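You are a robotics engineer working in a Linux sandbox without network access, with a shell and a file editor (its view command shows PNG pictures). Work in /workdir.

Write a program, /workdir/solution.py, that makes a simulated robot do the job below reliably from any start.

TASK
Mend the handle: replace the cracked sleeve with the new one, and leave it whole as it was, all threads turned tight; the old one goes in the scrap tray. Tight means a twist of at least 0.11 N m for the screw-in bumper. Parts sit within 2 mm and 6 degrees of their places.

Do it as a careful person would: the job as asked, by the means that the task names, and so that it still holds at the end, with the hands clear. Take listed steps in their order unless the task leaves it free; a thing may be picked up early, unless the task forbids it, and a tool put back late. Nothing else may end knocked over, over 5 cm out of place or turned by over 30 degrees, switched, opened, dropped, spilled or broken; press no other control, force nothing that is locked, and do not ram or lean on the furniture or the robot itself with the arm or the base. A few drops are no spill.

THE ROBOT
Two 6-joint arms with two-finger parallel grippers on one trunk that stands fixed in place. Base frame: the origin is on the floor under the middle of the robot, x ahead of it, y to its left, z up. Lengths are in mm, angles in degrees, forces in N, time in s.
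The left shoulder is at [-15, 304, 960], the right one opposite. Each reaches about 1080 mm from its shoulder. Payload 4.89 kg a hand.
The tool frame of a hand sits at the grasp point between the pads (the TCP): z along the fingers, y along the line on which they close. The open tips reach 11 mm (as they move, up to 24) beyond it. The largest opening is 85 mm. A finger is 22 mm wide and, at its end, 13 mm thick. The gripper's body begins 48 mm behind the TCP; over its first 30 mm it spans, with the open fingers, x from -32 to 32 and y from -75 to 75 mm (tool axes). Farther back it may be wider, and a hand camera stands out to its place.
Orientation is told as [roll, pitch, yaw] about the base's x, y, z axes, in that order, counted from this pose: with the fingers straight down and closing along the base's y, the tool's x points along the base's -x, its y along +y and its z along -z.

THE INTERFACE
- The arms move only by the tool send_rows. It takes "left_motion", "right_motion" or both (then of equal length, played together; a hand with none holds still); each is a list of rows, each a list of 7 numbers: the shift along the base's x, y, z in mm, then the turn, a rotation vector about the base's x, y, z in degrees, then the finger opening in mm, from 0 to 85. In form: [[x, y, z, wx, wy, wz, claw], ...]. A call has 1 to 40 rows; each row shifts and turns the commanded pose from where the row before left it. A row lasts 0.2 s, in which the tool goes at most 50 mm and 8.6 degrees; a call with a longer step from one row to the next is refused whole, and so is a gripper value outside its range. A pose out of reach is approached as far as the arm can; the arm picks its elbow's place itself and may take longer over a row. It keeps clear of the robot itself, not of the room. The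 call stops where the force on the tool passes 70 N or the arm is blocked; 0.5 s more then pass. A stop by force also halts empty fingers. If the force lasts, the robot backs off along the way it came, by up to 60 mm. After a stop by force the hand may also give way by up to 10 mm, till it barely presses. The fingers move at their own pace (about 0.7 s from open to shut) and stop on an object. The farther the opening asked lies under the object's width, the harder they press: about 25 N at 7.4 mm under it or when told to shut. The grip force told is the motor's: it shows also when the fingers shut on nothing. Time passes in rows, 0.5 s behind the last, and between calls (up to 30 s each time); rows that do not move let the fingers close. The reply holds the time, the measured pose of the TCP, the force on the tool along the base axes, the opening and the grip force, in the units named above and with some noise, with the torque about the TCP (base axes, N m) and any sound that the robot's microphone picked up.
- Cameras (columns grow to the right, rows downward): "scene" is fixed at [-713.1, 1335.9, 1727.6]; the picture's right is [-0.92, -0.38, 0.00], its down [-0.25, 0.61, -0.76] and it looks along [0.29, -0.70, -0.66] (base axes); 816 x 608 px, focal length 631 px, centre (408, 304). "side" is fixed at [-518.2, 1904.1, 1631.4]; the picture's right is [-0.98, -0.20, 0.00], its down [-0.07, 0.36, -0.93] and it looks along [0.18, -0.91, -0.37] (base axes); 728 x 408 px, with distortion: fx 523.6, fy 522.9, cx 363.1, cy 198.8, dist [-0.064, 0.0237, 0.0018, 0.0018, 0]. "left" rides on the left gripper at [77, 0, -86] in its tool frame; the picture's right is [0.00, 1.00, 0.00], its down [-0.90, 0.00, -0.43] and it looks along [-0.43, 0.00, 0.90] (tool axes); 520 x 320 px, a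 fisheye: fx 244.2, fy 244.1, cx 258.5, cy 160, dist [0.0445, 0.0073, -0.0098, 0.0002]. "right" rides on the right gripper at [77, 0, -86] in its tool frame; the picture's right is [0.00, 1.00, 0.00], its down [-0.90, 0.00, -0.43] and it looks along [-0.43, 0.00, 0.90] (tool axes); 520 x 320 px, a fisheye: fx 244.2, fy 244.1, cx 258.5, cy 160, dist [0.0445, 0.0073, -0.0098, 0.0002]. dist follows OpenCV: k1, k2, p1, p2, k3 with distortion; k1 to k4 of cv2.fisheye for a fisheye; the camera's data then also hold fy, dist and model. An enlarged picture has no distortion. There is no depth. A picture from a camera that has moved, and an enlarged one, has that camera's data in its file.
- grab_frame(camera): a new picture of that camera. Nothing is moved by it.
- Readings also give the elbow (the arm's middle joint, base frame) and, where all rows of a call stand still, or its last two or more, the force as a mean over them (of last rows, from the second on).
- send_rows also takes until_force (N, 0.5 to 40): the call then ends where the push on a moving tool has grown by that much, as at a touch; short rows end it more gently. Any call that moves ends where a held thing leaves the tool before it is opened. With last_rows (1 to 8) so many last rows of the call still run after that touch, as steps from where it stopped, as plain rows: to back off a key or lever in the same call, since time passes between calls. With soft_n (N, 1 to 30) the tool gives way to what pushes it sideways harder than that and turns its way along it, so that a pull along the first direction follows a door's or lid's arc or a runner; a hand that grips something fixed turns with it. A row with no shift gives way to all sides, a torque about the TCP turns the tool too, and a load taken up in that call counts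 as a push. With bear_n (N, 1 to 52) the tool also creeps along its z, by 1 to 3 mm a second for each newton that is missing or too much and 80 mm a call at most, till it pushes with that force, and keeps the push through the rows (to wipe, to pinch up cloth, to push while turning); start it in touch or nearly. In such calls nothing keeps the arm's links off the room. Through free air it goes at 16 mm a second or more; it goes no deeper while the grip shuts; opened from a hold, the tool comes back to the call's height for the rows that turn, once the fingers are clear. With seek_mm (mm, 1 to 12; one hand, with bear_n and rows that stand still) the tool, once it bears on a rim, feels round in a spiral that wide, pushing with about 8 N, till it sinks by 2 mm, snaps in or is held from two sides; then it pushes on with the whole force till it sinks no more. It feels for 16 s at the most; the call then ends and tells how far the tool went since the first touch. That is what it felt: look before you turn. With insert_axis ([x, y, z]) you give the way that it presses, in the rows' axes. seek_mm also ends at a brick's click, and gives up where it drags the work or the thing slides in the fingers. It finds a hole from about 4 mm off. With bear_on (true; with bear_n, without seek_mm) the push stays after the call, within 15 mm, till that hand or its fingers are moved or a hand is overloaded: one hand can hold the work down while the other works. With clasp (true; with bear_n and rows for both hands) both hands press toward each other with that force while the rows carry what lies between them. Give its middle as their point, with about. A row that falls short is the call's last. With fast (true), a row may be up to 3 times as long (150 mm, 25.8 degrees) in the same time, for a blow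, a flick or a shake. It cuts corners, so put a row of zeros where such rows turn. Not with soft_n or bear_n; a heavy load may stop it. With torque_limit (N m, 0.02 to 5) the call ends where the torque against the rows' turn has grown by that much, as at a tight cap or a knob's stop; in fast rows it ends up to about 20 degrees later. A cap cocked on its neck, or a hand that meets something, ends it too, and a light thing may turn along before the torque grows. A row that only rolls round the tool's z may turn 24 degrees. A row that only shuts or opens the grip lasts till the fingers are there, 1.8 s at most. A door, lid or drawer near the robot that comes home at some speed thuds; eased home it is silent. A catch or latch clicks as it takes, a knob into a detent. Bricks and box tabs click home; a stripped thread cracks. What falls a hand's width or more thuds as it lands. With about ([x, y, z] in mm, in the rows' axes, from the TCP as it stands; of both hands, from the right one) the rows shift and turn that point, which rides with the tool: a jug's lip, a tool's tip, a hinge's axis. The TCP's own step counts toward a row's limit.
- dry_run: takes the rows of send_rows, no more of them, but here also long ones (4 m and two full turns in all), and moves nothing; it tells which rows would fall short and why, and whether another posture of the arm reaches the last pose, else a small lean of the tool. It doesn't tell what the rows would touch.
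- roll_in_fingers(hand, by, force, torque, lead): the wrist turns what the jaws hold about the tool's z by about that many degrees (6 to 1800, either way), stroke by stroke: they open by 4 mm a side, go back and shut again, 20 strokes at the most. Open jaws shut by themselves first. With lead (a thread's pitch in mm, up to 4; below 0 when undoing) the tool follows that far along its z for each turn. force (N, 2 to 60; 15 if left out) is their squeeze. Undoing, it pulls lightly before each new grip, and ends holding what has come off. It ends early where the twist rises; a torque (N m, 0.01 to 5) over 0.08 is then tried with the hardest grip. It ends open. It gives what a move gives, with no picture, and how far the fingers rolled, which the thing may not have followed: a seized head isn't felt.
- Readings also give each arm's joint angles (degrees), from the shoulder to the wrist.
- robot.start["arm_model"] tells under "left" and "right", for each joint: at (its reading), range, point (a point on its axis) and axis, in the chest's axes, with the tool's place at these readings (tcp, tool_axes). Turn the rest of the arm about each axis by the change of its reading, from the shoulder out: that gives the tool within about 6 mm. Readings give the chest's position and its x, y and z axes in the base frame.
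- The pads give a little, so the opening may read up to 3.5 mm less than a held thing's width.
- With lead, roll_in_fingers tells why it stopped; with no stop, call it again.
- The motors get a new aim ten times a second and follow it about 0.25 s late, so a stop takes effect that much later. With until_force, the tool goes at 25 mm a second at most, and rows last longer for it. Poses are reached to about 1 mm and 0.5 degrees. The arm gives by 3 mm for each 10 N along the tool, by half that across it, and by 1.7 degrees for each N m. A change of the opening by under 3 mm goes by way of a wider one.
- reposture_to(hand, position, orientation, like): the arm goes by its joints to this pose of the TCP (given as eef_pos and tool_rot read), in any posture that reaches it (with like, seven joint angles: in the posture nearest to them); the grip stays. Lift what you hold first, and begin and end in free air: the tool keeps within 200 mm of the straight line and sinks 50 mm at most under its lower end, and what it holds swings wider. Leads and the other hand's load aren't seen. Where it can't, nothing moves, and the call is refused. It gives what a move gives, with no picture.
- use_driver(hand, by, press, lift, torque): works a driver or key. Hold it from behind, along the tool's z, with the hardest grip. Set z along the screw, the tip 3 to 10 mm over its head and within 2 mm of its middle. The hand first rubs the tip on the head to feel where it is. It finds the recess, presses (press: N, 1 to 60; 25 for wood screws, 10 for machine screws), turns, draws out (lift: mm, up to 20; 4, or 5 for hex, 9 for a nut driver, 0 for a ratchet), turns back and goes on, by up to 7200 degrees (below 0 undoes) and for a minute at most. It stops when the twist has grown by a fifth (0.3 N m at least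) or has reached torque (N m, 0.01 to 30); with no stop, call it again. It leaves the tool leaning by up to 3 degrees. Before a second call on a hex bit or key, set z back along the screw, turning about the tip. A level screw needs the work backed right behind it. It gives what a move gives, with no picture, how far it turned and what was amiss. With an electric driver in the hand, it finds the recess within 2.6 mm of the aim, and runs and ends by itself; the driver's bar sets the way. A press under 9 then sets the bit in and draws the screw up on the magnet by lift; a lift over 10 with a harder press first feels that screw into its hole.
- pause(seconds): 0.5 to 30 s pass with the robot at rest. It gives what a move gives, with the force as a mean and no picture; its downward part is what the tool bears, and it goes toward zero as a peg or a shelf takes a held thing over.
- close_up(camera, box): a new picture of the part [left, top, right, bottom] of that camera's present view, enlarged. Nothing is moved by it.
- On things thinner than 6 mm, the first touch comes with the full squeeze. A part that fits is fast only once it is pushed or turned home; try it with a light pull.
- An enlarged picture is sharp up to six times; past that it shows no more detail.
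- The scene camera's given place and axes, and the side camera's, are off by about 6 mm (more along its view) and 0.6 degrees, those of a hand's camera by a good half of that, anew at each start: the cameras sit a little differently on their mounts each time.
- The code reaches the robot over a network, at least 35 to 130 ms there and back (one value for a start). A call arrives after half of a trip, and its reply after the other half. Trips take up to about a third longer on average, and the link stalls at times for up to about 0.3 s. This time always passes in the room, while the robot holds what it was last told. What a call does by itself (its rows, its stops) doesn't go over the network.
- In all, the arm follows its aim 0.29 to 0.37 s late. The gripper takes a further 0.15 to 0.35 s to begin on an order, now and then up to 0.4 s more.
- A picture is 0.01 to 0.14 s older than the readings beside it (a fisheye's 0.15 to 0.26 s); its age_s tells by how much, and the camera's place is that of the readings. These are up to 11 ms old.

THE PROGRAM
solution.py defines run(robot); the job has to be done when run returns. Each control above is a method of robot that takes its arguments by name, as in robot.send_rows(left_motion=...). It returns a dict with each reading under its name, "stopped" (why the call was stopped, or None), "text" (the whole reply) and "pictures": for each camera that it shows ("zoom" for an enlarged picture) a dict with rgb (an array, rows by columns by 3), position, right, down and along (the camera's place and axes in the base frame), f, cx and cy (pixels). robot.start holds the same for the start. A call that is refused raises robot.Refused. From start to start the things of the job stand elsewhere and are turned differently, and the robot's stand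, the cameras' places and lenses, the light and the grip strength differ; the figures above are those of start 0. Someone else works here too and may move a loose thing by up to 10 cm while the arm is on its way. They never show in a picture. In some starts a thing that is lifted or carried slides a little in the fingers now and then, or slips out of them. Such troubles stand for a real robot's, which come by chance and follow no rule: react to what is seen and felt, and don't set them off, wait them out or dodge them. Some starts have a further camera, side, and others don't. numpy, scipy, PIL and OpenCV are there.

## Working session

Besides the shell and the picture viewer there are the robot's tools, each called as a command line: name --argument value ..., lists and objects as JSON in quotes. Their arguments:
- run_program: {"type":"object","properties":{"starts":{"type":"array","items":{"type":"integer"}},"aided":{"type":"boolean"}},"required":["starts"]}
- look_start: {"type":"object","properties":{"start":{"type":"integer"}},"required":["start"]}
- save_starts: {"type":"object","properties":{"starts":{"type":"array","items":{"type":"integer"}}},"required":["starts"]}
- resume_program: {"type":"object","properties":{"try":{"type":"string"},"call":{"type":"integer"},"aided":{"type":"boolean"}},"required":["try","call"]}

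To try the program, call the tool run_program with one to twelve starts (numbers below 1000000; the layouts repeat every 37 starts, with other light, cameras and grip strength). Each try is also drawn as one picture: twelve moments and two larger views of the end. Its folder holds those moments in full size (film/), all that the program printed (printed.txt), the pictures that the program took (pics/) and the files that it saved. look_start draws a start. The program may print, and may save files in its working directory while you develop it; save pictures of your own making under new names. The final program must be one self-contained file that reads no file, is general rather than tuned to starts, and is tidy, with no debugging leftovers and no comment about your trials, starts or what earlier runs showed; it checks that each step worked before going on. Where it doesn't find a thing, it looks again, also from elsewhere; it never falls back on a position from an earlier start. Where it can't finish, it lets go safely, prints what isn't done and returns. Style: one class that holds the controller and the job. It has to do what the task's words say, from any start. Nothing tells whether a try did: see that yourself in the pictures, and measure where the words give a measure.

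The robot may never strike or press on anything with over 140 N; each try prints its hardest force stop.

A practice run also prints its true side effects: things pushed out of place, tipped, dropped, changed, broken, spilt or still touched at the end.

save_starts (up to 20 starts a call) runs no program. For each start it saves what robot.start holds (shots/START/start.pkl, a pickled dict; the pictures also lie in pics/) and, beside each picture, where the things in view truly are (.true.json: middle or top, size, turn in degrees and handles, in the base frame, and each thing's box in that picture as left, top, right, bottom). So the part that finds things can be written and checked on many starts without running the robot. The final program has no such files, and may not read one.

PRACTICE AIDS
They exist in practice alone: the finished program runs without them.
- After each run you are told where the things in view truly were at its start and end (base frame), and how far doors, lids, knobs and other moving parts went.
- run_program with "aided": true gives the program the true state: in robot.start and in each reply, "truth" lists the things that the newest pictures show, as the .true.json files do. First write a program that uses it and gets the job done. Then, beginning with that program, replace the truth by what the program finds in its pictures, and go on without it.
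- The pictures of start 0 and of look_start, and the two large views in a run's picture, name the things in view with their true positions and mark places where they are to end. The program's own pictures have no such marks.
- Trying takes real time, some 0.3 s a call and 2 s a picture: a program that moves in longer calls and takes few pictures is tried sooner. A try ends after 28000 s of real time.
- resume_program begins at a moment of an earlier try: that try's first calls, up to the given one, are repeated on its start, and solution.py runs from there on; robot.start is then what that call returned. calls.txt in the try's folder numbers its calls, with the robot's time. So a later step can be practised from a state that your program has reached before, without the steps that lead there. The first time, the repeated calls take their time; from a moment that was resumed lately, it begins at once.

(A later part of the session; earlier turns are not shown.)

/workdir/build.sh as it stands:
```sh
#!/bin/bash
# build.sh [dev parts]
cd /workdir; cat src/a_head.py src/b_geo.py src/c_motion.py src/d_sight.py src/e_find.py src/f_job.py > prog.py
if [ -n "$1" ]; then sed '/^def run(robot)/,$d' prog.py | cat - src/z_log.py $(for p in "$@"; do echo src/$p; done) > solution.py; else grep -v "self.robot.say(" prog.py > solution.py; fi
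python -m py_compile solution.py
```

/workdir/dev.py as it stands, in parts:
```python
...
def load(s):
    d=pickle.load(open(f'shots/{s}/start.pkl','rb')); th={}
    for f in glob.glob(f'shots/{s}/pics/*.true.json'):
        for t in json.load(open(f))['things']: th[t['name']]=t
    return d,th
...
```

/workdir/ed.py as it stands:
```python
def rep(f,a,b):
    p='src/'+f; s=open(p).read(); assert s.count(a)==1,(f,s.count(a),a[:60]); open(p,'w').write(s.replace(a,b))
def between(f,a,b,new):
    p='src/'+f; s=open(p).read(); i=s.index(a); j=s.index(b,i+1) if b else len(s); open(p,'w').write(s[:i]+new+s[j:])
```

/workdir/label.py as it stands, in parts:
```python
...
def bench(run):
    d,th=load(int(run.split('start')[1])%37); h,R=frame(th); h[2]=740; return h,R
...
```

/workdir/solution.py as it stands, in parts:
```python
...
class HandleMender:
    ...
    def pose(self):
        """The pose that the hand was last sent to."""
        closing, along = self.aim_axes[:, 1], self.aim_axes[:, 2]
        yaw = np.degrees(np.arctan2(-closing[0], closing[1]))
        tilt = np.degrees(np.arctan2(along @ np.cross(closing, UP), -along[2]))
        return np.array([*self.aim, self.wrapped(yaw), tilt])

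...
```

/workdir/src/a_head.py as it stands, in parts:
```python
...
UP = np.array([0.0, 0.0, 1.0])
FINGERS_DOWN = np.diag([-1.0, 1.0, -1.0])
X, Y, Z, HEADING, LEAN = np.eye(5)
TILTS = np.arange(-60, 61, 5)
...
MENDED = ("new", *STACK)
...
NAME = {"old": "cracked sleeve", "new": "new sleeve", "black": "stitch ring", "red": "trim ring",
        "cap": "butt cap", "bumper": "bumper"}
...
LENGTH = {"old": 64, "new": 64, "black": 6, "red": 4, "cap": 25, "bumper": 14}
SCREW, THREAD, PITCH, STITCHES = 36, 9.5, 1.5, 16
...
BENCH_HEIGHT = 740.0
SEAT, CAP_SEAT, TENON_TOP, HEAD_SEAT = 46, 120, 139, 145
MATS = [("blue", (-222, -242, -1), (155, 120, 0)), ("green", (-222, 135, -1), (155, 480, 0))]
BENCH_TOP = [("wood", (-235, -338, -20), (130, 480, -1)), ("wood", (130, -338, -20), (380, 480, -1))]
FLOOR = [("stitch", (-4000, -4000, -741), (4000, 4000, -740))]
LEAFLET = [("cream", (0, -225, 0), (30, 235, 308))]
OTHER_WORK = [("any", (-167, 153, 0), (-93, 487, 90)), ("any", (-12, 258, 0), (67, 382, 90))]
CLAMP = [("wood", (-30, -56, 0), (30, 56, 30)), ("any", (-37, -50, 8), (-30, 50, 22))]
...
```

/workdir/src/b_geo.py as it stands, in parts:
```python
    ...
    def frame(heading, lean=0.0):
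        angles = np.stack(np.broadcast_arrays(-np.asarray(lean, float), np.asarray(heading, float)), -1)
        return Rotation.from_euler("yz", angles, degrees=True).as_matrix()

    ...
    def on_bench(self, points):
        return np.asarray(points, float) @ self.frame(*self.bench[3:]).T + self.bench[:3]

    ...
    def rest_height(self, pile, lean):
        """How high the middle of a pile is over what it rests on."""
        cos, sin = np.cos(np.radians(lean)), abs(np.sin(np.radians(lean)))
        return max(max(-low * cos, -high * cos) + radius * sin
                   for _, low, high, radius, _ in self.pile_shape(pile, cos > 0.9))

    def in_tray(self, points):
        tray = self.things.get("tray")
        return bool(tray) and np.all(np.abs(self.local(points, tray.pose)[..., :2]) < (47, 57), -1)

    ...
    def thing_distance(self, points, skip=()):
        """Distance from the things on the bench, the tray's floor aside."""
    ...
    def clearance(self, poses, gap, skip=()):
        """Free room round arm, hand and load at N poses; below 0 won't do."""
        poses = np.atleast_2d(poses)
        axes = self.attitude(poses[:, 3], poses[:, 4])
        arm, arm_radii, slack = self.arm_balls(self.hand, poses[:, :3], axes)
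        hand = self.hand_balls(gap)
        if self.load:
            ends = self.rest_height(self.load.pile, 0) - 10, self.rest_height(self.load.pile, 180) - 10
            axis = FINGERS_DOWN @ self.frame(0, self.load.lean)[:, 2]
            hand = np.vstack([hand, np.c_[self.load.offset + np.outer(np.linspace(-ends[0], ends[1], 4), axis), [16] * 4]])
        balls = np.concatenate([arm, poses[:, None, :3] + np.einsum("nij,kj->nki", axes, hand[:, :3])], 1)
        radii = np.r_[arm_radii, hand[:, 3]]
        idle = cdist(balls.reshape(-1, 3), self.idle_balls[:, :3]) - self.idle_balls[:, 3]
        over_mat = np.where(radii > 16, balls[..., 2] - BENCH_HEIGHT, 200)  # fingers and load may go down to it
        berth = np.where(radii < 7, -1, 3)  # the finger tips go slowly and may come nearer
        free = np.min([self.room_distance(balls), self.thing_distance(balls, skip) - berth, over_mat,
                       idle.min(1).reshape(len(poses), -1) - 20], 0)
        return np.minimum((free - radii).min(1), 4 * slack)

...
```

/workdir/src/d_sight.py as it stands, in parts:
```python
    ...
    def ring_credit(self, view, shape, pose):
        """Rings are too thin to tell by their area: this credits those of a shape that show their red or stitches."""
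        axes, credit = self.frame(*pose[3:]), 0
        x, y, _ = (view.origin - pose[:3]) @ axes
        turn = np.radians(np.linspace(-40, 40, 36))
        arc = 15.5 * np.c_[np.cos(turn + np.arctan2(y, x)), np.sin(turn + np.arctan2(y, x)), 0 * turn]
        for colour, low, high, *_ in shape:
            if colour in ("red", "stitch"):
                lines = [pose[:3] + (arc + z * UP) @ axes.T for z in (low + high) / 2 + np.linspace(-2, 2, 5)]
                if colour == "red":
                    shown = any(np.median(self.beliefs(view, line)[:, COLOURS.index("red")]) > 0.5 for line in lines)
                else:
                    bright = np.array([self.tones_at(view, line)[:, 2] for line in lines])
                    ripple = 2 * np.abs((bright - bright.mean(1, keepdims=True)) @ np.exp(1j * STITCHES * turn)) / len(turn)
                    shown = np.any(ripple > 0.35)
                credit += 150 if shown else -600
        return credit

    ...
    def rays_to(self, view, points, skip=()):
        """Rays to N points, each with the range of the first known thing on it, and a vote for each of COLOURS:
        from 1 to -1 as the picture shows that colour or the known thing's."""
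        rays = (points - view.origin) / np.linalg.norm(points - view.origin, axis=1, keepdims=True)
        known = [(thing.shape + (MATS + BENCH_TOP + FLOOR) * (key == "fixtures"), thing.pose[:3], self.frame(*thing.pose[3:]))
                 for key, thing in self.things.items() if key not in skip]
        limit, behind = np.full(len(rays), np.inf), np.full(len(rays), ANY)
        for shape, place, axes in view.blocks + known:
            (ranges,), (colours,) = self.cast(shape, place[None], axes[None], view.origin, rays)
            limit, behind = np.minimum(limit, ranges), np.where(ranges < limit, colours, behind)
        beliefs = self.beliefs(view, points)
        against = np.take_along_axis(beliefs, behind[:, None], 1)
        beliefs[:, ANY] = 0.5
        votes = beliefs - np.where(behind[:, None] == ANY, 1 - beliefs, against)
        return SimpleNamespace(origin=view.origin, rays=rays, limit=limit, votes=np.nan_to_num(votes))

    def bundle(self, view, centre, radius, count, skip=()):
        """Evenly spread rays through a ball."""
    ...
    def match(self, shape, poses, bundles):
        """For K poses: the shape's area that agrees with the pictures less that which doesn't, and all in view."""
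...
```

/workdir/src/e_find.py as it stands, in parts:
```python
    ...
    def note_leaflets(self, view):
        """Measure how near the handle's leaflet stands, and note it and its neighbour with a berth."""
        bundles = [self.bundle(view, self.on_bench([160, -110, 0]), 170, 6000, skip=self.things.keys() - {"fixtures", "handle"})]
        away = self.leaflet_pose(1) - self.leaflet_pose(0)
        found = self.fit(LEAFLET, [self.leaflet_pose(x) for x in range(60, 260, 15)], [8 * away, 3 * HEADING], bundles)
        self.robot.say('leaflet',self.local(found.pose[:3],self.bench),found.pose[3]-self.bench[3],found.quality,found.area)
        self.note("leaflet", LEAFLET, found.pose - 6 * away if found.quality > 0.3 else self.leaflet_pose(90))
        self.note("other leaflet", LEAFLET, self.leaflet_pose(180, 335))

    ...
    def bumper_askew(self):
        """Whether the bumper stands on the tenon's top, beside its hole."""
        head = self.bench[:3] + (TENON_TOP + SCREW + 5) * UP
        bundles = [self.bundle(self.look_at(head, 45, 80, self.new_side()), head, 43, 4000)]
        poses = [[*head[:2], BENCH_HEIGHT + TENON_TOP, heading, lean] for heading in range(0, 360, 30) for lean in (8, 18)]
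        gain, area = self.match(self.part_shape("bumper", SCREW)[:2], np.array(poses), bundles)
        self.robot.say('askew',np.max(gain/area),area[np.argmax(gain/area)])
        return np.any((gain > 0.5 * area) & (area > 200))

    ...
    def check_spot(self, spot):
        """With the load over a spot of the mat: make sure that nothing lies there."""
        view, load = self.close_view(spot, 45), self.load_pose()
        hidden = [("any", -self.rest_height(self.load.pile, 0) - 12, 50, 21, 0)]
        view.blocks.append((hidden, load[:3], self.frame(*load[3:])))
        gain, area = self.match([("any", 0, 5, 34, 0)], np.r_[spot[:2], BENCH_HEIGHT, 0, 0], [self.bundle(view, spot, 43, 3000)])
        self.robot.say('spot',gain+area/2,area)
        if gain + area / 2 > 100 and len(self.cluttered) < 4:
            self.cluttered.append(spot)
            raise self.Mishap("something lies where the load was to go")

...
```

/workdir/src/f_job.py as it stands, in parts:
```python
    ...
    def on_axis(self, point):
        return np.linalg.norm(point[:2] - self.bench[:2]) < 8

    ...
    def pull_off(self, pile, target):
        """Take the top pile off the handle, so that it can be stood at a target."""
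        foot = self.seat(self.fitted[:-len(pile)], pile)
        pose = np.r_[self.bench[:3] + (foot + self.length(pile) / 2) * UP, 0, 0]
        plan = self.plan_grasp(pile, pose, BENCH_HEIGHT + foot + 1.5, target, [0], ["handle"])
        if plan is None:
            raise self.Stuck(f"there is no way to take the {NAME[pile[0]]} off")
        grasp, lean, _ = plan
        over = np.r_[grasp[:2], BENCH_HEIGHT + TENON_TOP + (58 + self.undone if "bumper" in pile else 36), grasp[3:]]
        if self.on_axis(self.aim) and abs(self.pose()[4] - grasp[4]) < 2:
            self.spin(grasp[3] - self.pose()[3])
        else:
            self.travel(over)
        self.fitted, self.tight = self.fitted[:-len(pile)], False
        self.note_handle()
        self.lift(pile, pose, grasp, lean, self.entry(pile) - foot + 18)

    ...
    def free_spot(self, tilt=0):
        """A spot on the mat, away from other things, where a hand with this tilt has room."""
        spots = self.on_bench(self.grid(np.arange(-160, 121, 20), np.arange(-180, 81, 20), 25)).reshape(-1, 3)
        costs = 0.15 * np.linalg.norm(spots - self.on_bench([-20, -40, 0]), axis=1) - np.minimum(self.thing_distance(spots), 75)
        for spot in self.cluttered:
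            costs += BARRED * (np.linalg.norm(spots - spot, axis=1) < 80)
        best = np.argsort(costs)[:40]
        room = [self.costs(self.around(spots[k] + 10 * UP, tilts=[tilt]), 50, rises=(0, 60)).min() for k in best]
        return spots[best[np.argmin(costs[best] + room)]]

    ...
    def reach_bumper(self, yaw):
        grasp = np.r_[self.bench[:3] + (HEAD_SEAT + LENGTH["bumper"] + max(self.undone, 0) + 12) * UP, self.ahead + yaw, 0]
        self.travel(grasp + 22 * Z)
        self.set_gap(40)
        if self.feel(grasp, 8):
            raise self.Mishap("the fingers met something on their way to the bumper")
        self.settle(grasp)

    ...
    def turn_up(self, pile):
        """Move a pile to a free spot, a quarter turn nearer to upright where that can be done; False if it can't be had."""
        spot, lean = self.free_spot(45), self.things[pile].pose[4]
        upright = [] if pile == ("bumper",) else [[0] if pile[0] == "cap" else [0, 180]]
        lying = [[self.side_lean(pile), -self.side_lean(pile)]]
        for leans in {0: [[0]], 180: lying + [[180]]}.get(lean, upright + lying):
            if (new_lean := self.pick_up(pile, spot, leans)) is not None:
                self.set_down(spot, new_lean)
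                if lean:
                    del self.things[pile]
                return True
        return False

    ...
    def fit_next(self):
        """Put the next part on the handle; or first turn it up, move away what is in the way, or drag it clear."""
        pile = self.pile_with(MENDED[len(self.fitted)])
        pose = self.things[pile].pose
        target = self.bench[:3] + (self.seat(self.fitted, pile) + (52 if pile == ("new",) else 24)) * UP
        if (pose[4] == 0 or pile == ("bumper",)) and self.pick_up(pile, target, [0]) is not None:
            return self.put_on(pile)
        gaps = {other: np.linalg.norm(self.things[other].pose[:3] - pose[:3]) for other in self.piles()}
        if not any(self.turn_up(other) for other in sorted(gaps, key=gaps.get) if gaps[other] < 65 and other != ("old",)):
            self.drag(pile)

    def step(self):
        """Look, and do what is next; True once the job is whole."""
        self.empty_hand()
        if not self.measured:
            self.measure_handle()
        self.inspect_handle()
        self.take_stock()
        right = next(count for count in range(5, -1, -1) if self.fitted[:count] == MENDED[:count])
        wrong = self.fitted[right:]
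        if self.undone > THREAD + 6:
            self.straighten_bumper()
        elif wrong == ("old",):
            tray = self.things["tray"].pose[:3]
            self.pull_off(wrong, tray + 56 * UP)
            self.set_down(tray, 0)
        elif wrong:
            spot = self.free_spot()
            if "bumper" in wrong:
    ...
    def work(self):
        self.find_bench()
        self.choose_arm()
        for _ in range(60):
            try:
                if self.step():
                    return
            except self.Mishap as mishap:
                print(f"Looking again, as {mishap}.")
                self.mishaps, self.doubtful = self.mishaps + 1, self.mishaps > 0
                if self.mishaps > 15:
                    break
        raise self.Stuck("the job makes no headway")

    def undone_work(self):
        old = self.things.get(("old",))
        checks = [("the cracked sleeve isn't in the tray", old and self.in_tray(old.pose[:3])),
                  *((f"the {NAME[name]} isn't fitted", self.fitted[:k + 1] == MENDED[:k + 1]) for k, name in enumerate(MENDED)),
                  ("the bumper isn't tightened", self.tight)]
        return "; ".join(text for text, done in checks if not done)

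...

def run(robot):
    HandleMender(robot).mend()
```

```bash
cd /workdir; python showlog.py 022_start36 . cb 268-302 | grep -v "examine\|grab\|clos\|verify" | cut -c1-190;  python showlog.py 024_start18 . rcb 196-222 | grep -v "examine\|grab\|clos\|verify\|guess" | cut -c1-200
```

```text
268 put_on [18,-0.12,-0.21,-45.06,0,-0,-0,22] until_force=6 t590 p 846.7,334.4,882 y5 F 0.7,-0.2,-2.1 T-0.03 g30.1/38.1 STOP  14 : the force on the tool ;  |c 846,335,884 t14 |b 848,335,896 
  # 268 put on black 8.7
  # 268 ERR load black [-0.63, -0.66, 2.8] tilt 0
269 put_on [6,0,0,32.3,0,0,-0.2,22] t592 p 846.8,334.6,916.4 y5 F 0.2,0.4,-0.2 T-0.02 g30.1/38.4 |c 847,334,918 t14 |b 848,335,920 t14 y141
270 put_on [3,-0.03,-0.06,-0.63,0,0,-0,22] t593 p 846.8,334.6,916.4 y5 F -0.5,-0.3,-0.5 T-0.04 g30.1/38.2 |c 847,334,918 t14 |b 848,335,920 t14 y141
271 put_on [3,-0.03,-0.06,-0.63,0,0,-0,22] t595 p 846.9,334.5,914.7 y5 F 0.5,-0.9,-0.8 T-0.02 g30.1/39 |c 847,334,917 t14 |b 848,335,919 t14 y141
272 put_on [18,-0.06,-0.03,-45.12,0,0,-0,22] until_force=6 t598 p 845.9,334.3,879.7 y5 F 0.1,-0.5,-0.4 T-0.05 g30.1/38.3 STOP  14 : the force on the tool ;  |c 846,335,884 t12 |b 849,335,896
  # 272 put on black 6.4
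  # 272 ERR load black [0.18, -0.69, 5.1] tilt 0
273 put_on [2,0,0,0,0,0,0,47] t600 p 846.4,335.5,882.3 y5 F -0.4,-0.7,-0.5 T-0.01 g47.7/0 |c 845,335,879 t7 |b 848,335,896 t12 y142
274 put_on [6,0,0,49.5,0,0,0,47] t602 p 847.7,332.4,932.3 y5 F -0.1,-0.4,-0.4 T0 g47.7/0 |c 845,335,879 t7 |b 848,335,896 t12 y142
275 inspect_handle [2,0,0,0,0,0,0,85] t603 p 847.7,332.4,932.2 y5 F 0.2,0.5,-0.1 T0.01 g85.1/0.2 |c 845,335,879 t7 |b 848,335,896 t12 y142
276 inspect_handle [9,-21.72,-20.59,3.8,8.92,-17.36,44.79,85] t606 p 824.2,315.4,936 y49 F 0.1,-0.2,-0.7 T0 g85.1/0 |c 845,335,879 t7 |b 848,335,896 t12 y142
  # 277 inspect ('new', 'black', 'red', 'cap', 'bumper') 28.25 0.62 [1.5, 0.25]
278 take_stock [9,-2.86,-84.82,74.75,-8.89,17.37,-44.99,85] t610 p 822.7,228.9,1013.9 y4 F 0.3,-0.2,-0.1 T0 g85.1/0 |c 845,335,879 t7 |b 848,335,896 t12 y142
280 put_on [6,21.57,105.94,-51.17,0,-0,0,85] t612 p 843.7,334.4,958.7 y4 F -0.2,-1.1,-0.1 T0 g85.1/0 |c 845,335,879 t7 |b 848,335,896 t12 y142
281 put_on [9,0.03,0.12,-21.61,0,-0,-45,85] t615 p 844.1,335.9,937.5 y-41 F 0.5,-0.1,-1.3 T-0.01 g85.1/0 |c 845,335,879 t7 |b 848,335,896 t12 y142
282 put_on [2,0,0,0,0,0,0,24] t617 p 844.1,335.9,937.7 y-41 F -0.1,0.8,-0.5 T0.02 g24.9/2.7 |c 844,334,872 |b 846,333,892 t7 y146
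283 put_on [2,0,0,0,0,0,0,65] t619 p 844.1,336,937.7 y-41 F 0,-0.5,0.2 T0.04 g65.5/0.1 |c 844,334,872 |b 844,334,884 y143
284 put_on [14,-0.2,-0.75,0.23,-0,0,90,65] t622 p 844.8,333.7,936.9 y49 F -0.9,-0.1,-0.2 T0.01 g65.5/0 |c 844,334,872 |b 844,334,884 y143
285 put_on [2,0,0,0,0,0,0,24] t624 p 844.8,333.7,937 y49 F -0.1,0.5,-0.3 T-0.03 g24/0.1 |c 844,334,872 |b 844,334,884 y143
286 put_on [2,0,0,0,0,0,0,65] t626 p 844.8,333.7,937 y49 F 0.4,0.2,-0.6 T0.03 g65.8/0.1 |c 844,334,872 |b 844,334,884 y143
287 put_on [14,-0.66,0.72,0.67,0,0,-90,65] t629 p 843.3,337.4,938.2 y-41 F -0.7,0.2,-0.8 T-0.04 g65.8/0 |c 844,334,872 |b 844,334,884 y143
288 put_on [2,0,0,0,0,0,0,24] t631 p 843.3,337.4,938.2 y-41 F -0.3,0.1,-0.1 T-0.03 g23.8/0.1 |c 844,334,872 |b 844,334,884 y143
289 put_on [2,0,0,0,0,0,0,65] t632 p 843.3,337.4,938.2 y-41 F 0.3,-0.8,-0.2 T0 g65.2/0.1 |c 844,334,872 |b 844,334,884 y143
290 empty_hand [4,0,0,30,-0,-0,0,65] t634 p 843.4,337.4,969.5 y-41 F -0.3,-0.1,-0.4 T-0.01 g65.2/0 |c 844,334,872 |b 844,334,884 y143
291 inspect_handle [2,0,0,0,0,0,0,85] t636 p 843.4,337.4,969.5 y-41 F 0.4,0.6,-0.2 T-0.02 g85.2/0.1 |c 844,334,872 |b 844,334,884 y143
292 inspect_handle [15,-18.26,-24.04,-33.9,1.45,-17.97,89.99,85] t639 p 827.2,312.9,935.9 y49 F 0,0.7,-0.6 T0.02 g85.2/0.1 |c 844,334,872 |b 844,334,884 y143
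  # 293 inspect ('new', 'black', 'red', 'cap', 'bumper') 9.75 0.83 [1.0, 0.5]
294 take_stock [9,-3.76,-84.07,74.78,-8.89,17.37,-44.99,85] t643 p 819.4,230.9,1009.1 y4 F 0.5,-0.3,-0.3 T-0.02 g85.2/0.1 |c 844,334,872 |b 844,334,884 y143
  # 295 WHOLE 1 new[0, -1, 78]/0 old[28, -138, 36]/0 black[-1, 0, 113]/0 red[-1, 0, 118]/0 cap[0, -1, 132]/0 bumper[0, -1, 144]/0
296 unscrew [22,22.56,105.34,-66.98,0,-0,-150,85] t649 p 842.3,334.8,944 y-146 F 1,0.3,0.7 T-0.01 g85.2/0 |c 844,334,872 |b 844,334,884 y143
297 unscrew [2,0,0,0,0,0,0,40] t651 p 842.3,334.7,944.1 y-146 F 0.6,-0.3,-0.2 T0.01 g40.1/0.1 |c 844,334,872 |b 844,334,884 y143
298 unscrew [10,0.76,0.03,-22.67,-0,-0,0,40] until_force=8 t653 p 844.8,334,923.3 y-146 F 0.1,-0.3,0.2 T-0.02 g40.2/0.1 |c 844,334,872 |b 844,334,884 y143
299 unscrew [3,-0.3,0.24,-0.76,-0,0,0,40] t655 p 843.7,333.3,922 y-146 F -0.2,-0.3,-0.4 T-0.01 g40.2/0.1 |c 844,334,872 |b 844,334,884 y143
300 unscrew [3,0.03,0.45,-0.38,-0,0,0,40] t656 p 843.7,333.3,922.1 y-146 F -0.1,0,0 T0.01 g40.2/0 |c 844,334,872 |b 844,334,884 y143
301 unscrew [3,0.03,0.45,-0.4,0,0,0,40] t657 p 845.2,335.5,920.4 y-146 F 0.4,0.4,0.3 T-0.01 g40.2/0.1 |c 844,334,872 |b 844,334,884 y143
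302 unscrew [3,-0.42,-0.21,0.11,-0,0,0,40] t659 p 845.2,335.5,920.5 y-146 F 0,0.1,-0.1 T0.04 g40.2/0 |c 844,334,872 |b 844,334,884 y143
196 put_on [3,0.45,0.36,-0.05,0,0,0,22] t408 p 733.9,369.2,914.5 y6 F 0,0.1,-0.6 T-0.02 g30.4/25.5 |r 737,370,895 |c 737,370,910 |b 733,370,935 t15 y-167
197 put_on [3,0.39,0.18,-0.2,0,-0,0,22] t409 p 733.9,369.2,914.6 y6 F 1,0,-0.1 T-0.02 g30.4/24.7 |r 737,370,895 |c 737,370,910 |b 733,370,936 t15 y-167
198 put_on [3,0.39,0.18,-0.23,0,-0,0,22] t411 p 736,371.5,913.4 y6 F 0,0.2,0.1 T0.02 g30.4/24.8 |r 738,371,895 |c 738,371,909 |b 734,370,935 t15 y-167
199 put_on [3,-0.24,-0.51,0.13,0,-0,0,22] t412 p 736,371.5,913.5 y6 F -0.2,0,-0.1 T0.01 g30.4/25.3 |r 738,371,895 |c 738,371,909 |b 734,370,935 t15 y-167
200 put_on [17,-0.24,-0.51,-44.9,-0,-0,0,22] until_force=6 t414 p 735.5,369.3,897.7 y6 F -0.2,-0.1,0.4 T0.01 g30.4/25.7 STOP  8 : the force on the tool ;  |r 738,370,878 |c 739,370,893 |b 734,369,918 
  # 200 put on black 24.86
201 put_on [5,0,0,0,0,0,0,22] bear_n=10 seek_mm=4 insert_axis=[0, 0, -1] t426 p 735,370.2,876.1 y6 F 0,0.2,0.9 T-0.03 g30.4/25.6 STOP  5 : it sank and bears again, or is held from two sides;  ['the le
202 put_on [5,0,0,-7.26,0,0,-0,22] until_force=8 t427 p 735,370.3,876.1 y6 F 0.3,0.1,0.7 T-0.04 g30.4/25.5 STOP  4 : the force on the tool ;  |r 737,370,858 t3 |c 737,370,873 t3 |b 731,369,898 t17 y-1
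  # 202 sought [-1.96, 0.25, 3.26]
203 put_on [2,0,0,0,0,0,0,47] t429 p 735.1,370.2,876.3 y6 F 1.2,0.2,0.5 T0.04 g46.8/0.1 |r 737,370,852 |c 737,370,873 t4 |b 731,369,898 t17 y-167
204 put_on [6,0,0,49.5,0,0,-0,47] t431 p 734.7,368.8,927.7 y6 F 0,-0.7,-0.1 T0 g46.8/0.1 |r 737,370,852 |c 737,370,873 t4 |b 731,369,898 t16 y-167
205 inspect_handle [2,0,0,0,0,0,0,85] t433 p 734.8,368.7,927.7 y6 F 0.4,-0.4,0.1 T-0.01 g84.9/0.2 |r 737,370,852 |c 737,370,873 t4 |b 731,369,898 t16 y-167
206 inspect_handle [9,-14.6,-21.78,8.23,7.94,-14.44,45.4,85] t435 p 718.8,348.8,934.3 y52 F -0.5,-0.2,-0.6 T-0.02 g84.9/0.2 |r 737,370,852 |c 737,370,873 t4 |b 731,369,898 t16 y-167
  # 207 inspect ('new', 'red', 'cap', 'bumper') 15.75 0.59 [0.25, 0.75]
208 take_stock [9,-1.77,-84.12,75.26,-9.46,17.06,-44.99,85] t439 p 717.4,264.9,1009.1 y6 F -0.8,-0.9,-0.4 T-0.01 g84.9/0.1 |r 737,370,852 |c 737,370,873 t4 |b 731,369,898 t16 y-167
214 lift [17,71.96,117.38,132.27,-14.86,8.93,-105,85] t450 p 737.9,369.2,960.1 y7 F 0.5,0.5,-1.5 T0.01 g84.9/0 |r 737,370,852 |c 737,370,873 t4 |b 731,369,898 t16 y-167
215 lift [8,0.08,0.3,-22.03,0,-0,-45,85] t453 p 738.7,369.2,937.7 y-38 F -0.4,0.1,0.1 T0 g84.9/0.1 |r 737,370,852 |c 737,370,873 t4 |b 731,369,898 t16 y-167
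216 lift [2,0,0,0,0,0,0,24] t456 p 738.7,369.2,937.6 y-38 F 0.1,-0.5,0.2 T-0.01 g26.1/4.9 |r 737,370,852 |c 737,370,872 |b 735,372,894 t8 y-173
217 lift [2,0,0,0,0,0,0,65] t457 p 738.7,369.2,938.2 y-38 F -0.1,-0.4,0 T0.03 g65.2/0 |r 737,370,852 |c 737,370,872 |b 737,370,884 y-178
218 lift [14,-0.35,0.65,0.07,-0,-0,90,65] t461 p 737.7,370.1,938.2 y52 F 0.1,-0.4,0.2 T-0.02 g65.2/0 |r 737,370,852 |c 737,370,872 |b 737,370,884 y-178
219 lift [2,0,0,0,0,0,0,24] t463 p 737.7,370.1,938.2 y52 F -0.1,0,0 T0.06 g23.8/0.3 |r 737,370,852 |c 737,370,872 |b 737,370,884 y-178
220 lift [2,0,0,0,0,0,0,65] t464 p 737.7,370.1,938.2 y52 F -0.5,-0.4,-0.6 T-0.02 g65.3/0 |r 737,370,852 |c 737,370,872 |b 737,370,884 y-178
221 lift [14,0.31,0.06,-0.13,0,0,-90,65] t468 p 737.7,370.1,938.1 y-38 F -0.2,-0.6,-0.4 T0.04 g65.3/0 |r 737,370,852 |c 737,370,872 |b 737,370,884 y-178
222 lift [2,0,0,0,0,0,0,24] t469 p 737.7,370.1,938.1 y-38 F -0.3,0.4,0 T-0.01 g24.5/0 |r 737,370,852 |c 737,370,872 |b 737,370,884 y-178
```

```bash
cd /workdir; cat > e.py <<'EOF'
from ed import *
rep('a_head.py','X, Y, Z, HEADING, LEAN = np.eye(5)','X, Y, Z, HEADING = np.eye(5)[:4]')
rep('b_geo.py','''            ends = self.rest_height(self.load.pile, 0) - 10, self.rest_height(self.load.pile, 180) - 10
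            axis = FINGERS_DOWN @ self.frame(0, self.load.lean)[:, 2]
            hand = np.vstack([hand, np.c_[self.load.offset + np.outer(np.linspace(-ends[0], ends[1], 4), axis), [16] * 4]])
''','''            along = np.linspace(10 - self.rest_height(self.load.pile, 0), self.rest_height(self.load.pile, 180) - 10, 4)
            axis = FINGERS_DOWN @ self.frame(0, self.load.lean)[:, 2]
            hand = np.vstack([hand, np.c_[self.load.offset + np.outer(along, axis), [16] * 4]])
''')
rep('d_sight.py','''                    ripple = 2 * np.abs((bright - bright.mean(1, keepdims=True)) @ np.exp(1j * STITCHES * turn)) / len(turn)
                    shown = np.any(ripple > 0.35)
''','''                    bright -= bright.mean(1, keepdims=True)
                    shown = np.any(2 * np.abs(bright @ np.exp(1j * STITCHES * turn)) / len(turn) > 0.35)
''')
rep('d_sight.py','''        known = [(thing.shape + (MATS + BENCH_TOP + FLOOR) * (key == "fixtures"), thing.pose[:3], self.frame(*thing.pose[3:]))
''','''        known = [(thing.shape + BACKDROP * (key == "fixtures"), thing.pose[:3], self.frame(*thing.pose[3:]))
''')
rep('a_head.py','''FLOOR = [("stitch", (-4000, -4000, -741), (4000, 4000, -740))]
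''','''FLOOR = [("stitch", (-4000, -4000, -741), (4000, 4000, -740))]
BACKDROP = MATS + BENCH_TOP + FLOOR
''')
rep('e_find.py','''        bundles = [self.bundle(view, self.on_bench([160, -110, 0]), 170, 6000, skip=self.things.keys() - {"fixtures", "handle"})]
''','''        others = self.things.keys() - {"fixtures", "handle"}
        bundles = [self.bundle(view, self.on_bench([160, -110, 0]), 170, 6000, skip=others)]
''')
rep('e_find.py','''        poses = [[*head[:2], BENCH_HEIGHT + TENON_TOP, heading, lean] for heading in range(0, 360, 30) for lean in (8, 18)]
''','''        tip = self.bench[:3] + TENON_TOP * UP
        poses = [[*tip, heading, lean] for heading in range(0, 360, 30) for lean in (8, 18)]
''')
rep('e_find.py','''        gain, area = self.match([("any", 0, 5, 34, 0)], np.r_[spot[:2], BENCH_HEIGHT, 0, 0], [self.bundle(view, spot, 43, 3000)])
''','''        gain, area = self.match([("any", 0, 5, 34, 0)], np.r_[spot, 0, 0], [self.bundle(view, spot, 43, 3000)])
''')
rep('f_job.py','''        costs = 0.15 * np.linalg.norm(spots - self.on_bench([-20, -40, 0]), axis=1) - np.minimum(self.thing_distance(spots), 75)
''','''        costs = 0.15 * np.linalg.norm(spots - self.on_bench([-20, -40, 0]), axis=1)
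        costs -= np.minimum(self.thing_distance(spots), 75)
''')
rep('f_job.py','''        grasp = np.r_[self.bench[:3] + (HEAD_SEAT + LENGTH["bumper"] + max(self.undone, 0) + 12) * UP, self.ahead + yaw, 0]
''','''        top = HEAD_SEAT + LENGTH["bumper"] + max(self.undone, 0)
        grasp = np.r_[self.bench[:3] + (top + 12) * UP, self.ahead + yaw, 0]
''')
rep('f_job.py','''        """Move a pile to a free spot, a quarter turn nearer to upright where that can be done; False if it can't be had."""
''','''        """Move a pile to a free spot, and nearer to upright where that can be done; False if it can't be had."""
''')
rep('f_job.py','''        if not any(self.turn_up(other) for other in sorted(gaps, key=gaps.get) if gaps[other] < 65 and other != ("old",)):
''','''        near = [other for other in sorted(gaps, key=gaps.get) if gaps[other] < 65 and other != ("old",)]
        if not any(self.turn_up(other) for other in near):
''')
between('f_job.py','    def undone_work(self):','def run(robot)','''    def left_to_do(self):
        old = self.things.get(("old",))
        done = {"the cracked sleeve isn't in the tray": old and self.in_tray(old.pose[:3])}
        for count, name in enumerate(MENDED, 1):
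            done[f"the {NAME[name]} isn't fitted"] = self.fitted[:count] == MENDED[:count]
        done["the bumper isn't tightened"] = self.tight
        return [text for text in done if not done[text]] or ["the last check"]

    def mend(self):
        try:
            self.work()
            print("The handle is mended and the cracked sleeve is in the tray.")
        except Exception as trouble:  # whatever the trouble, the hand must let go safely
            print(f"Giving up, as {trouble}. Not done: {'; '.join(self.left_to_do())}.")
            for ending in (self.empty_hand, self.let_go) if self.hand else ():
                with contextlib.suppress(Exception):
                    return ending()


''')
rep('f_job.py','''            except self.Mishap as mishap:
''','''            except (self.Mishap, self.robot.Refused) as mishap:
''')
rep('f_job.py','''        if self.on_axis(self.aim) and abs(self.pose()[4] - grasp[4]) < 2:
''','''        if self.on_axis(self.aim) and abs(self.pose()[4]) + abs(grasp[4]) < 2:
''')
rep('f_job.py','if self.undone > THREAD + 6:','if self.undone > THREAD + 4:')
EOF
python e.py; ./build.sh; awk 'length>120 {print FNR": "$0}' solution.py; cp solution.py old/solution_027.py; ./build.sh y_dev.py
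```

```text
(no output)
```

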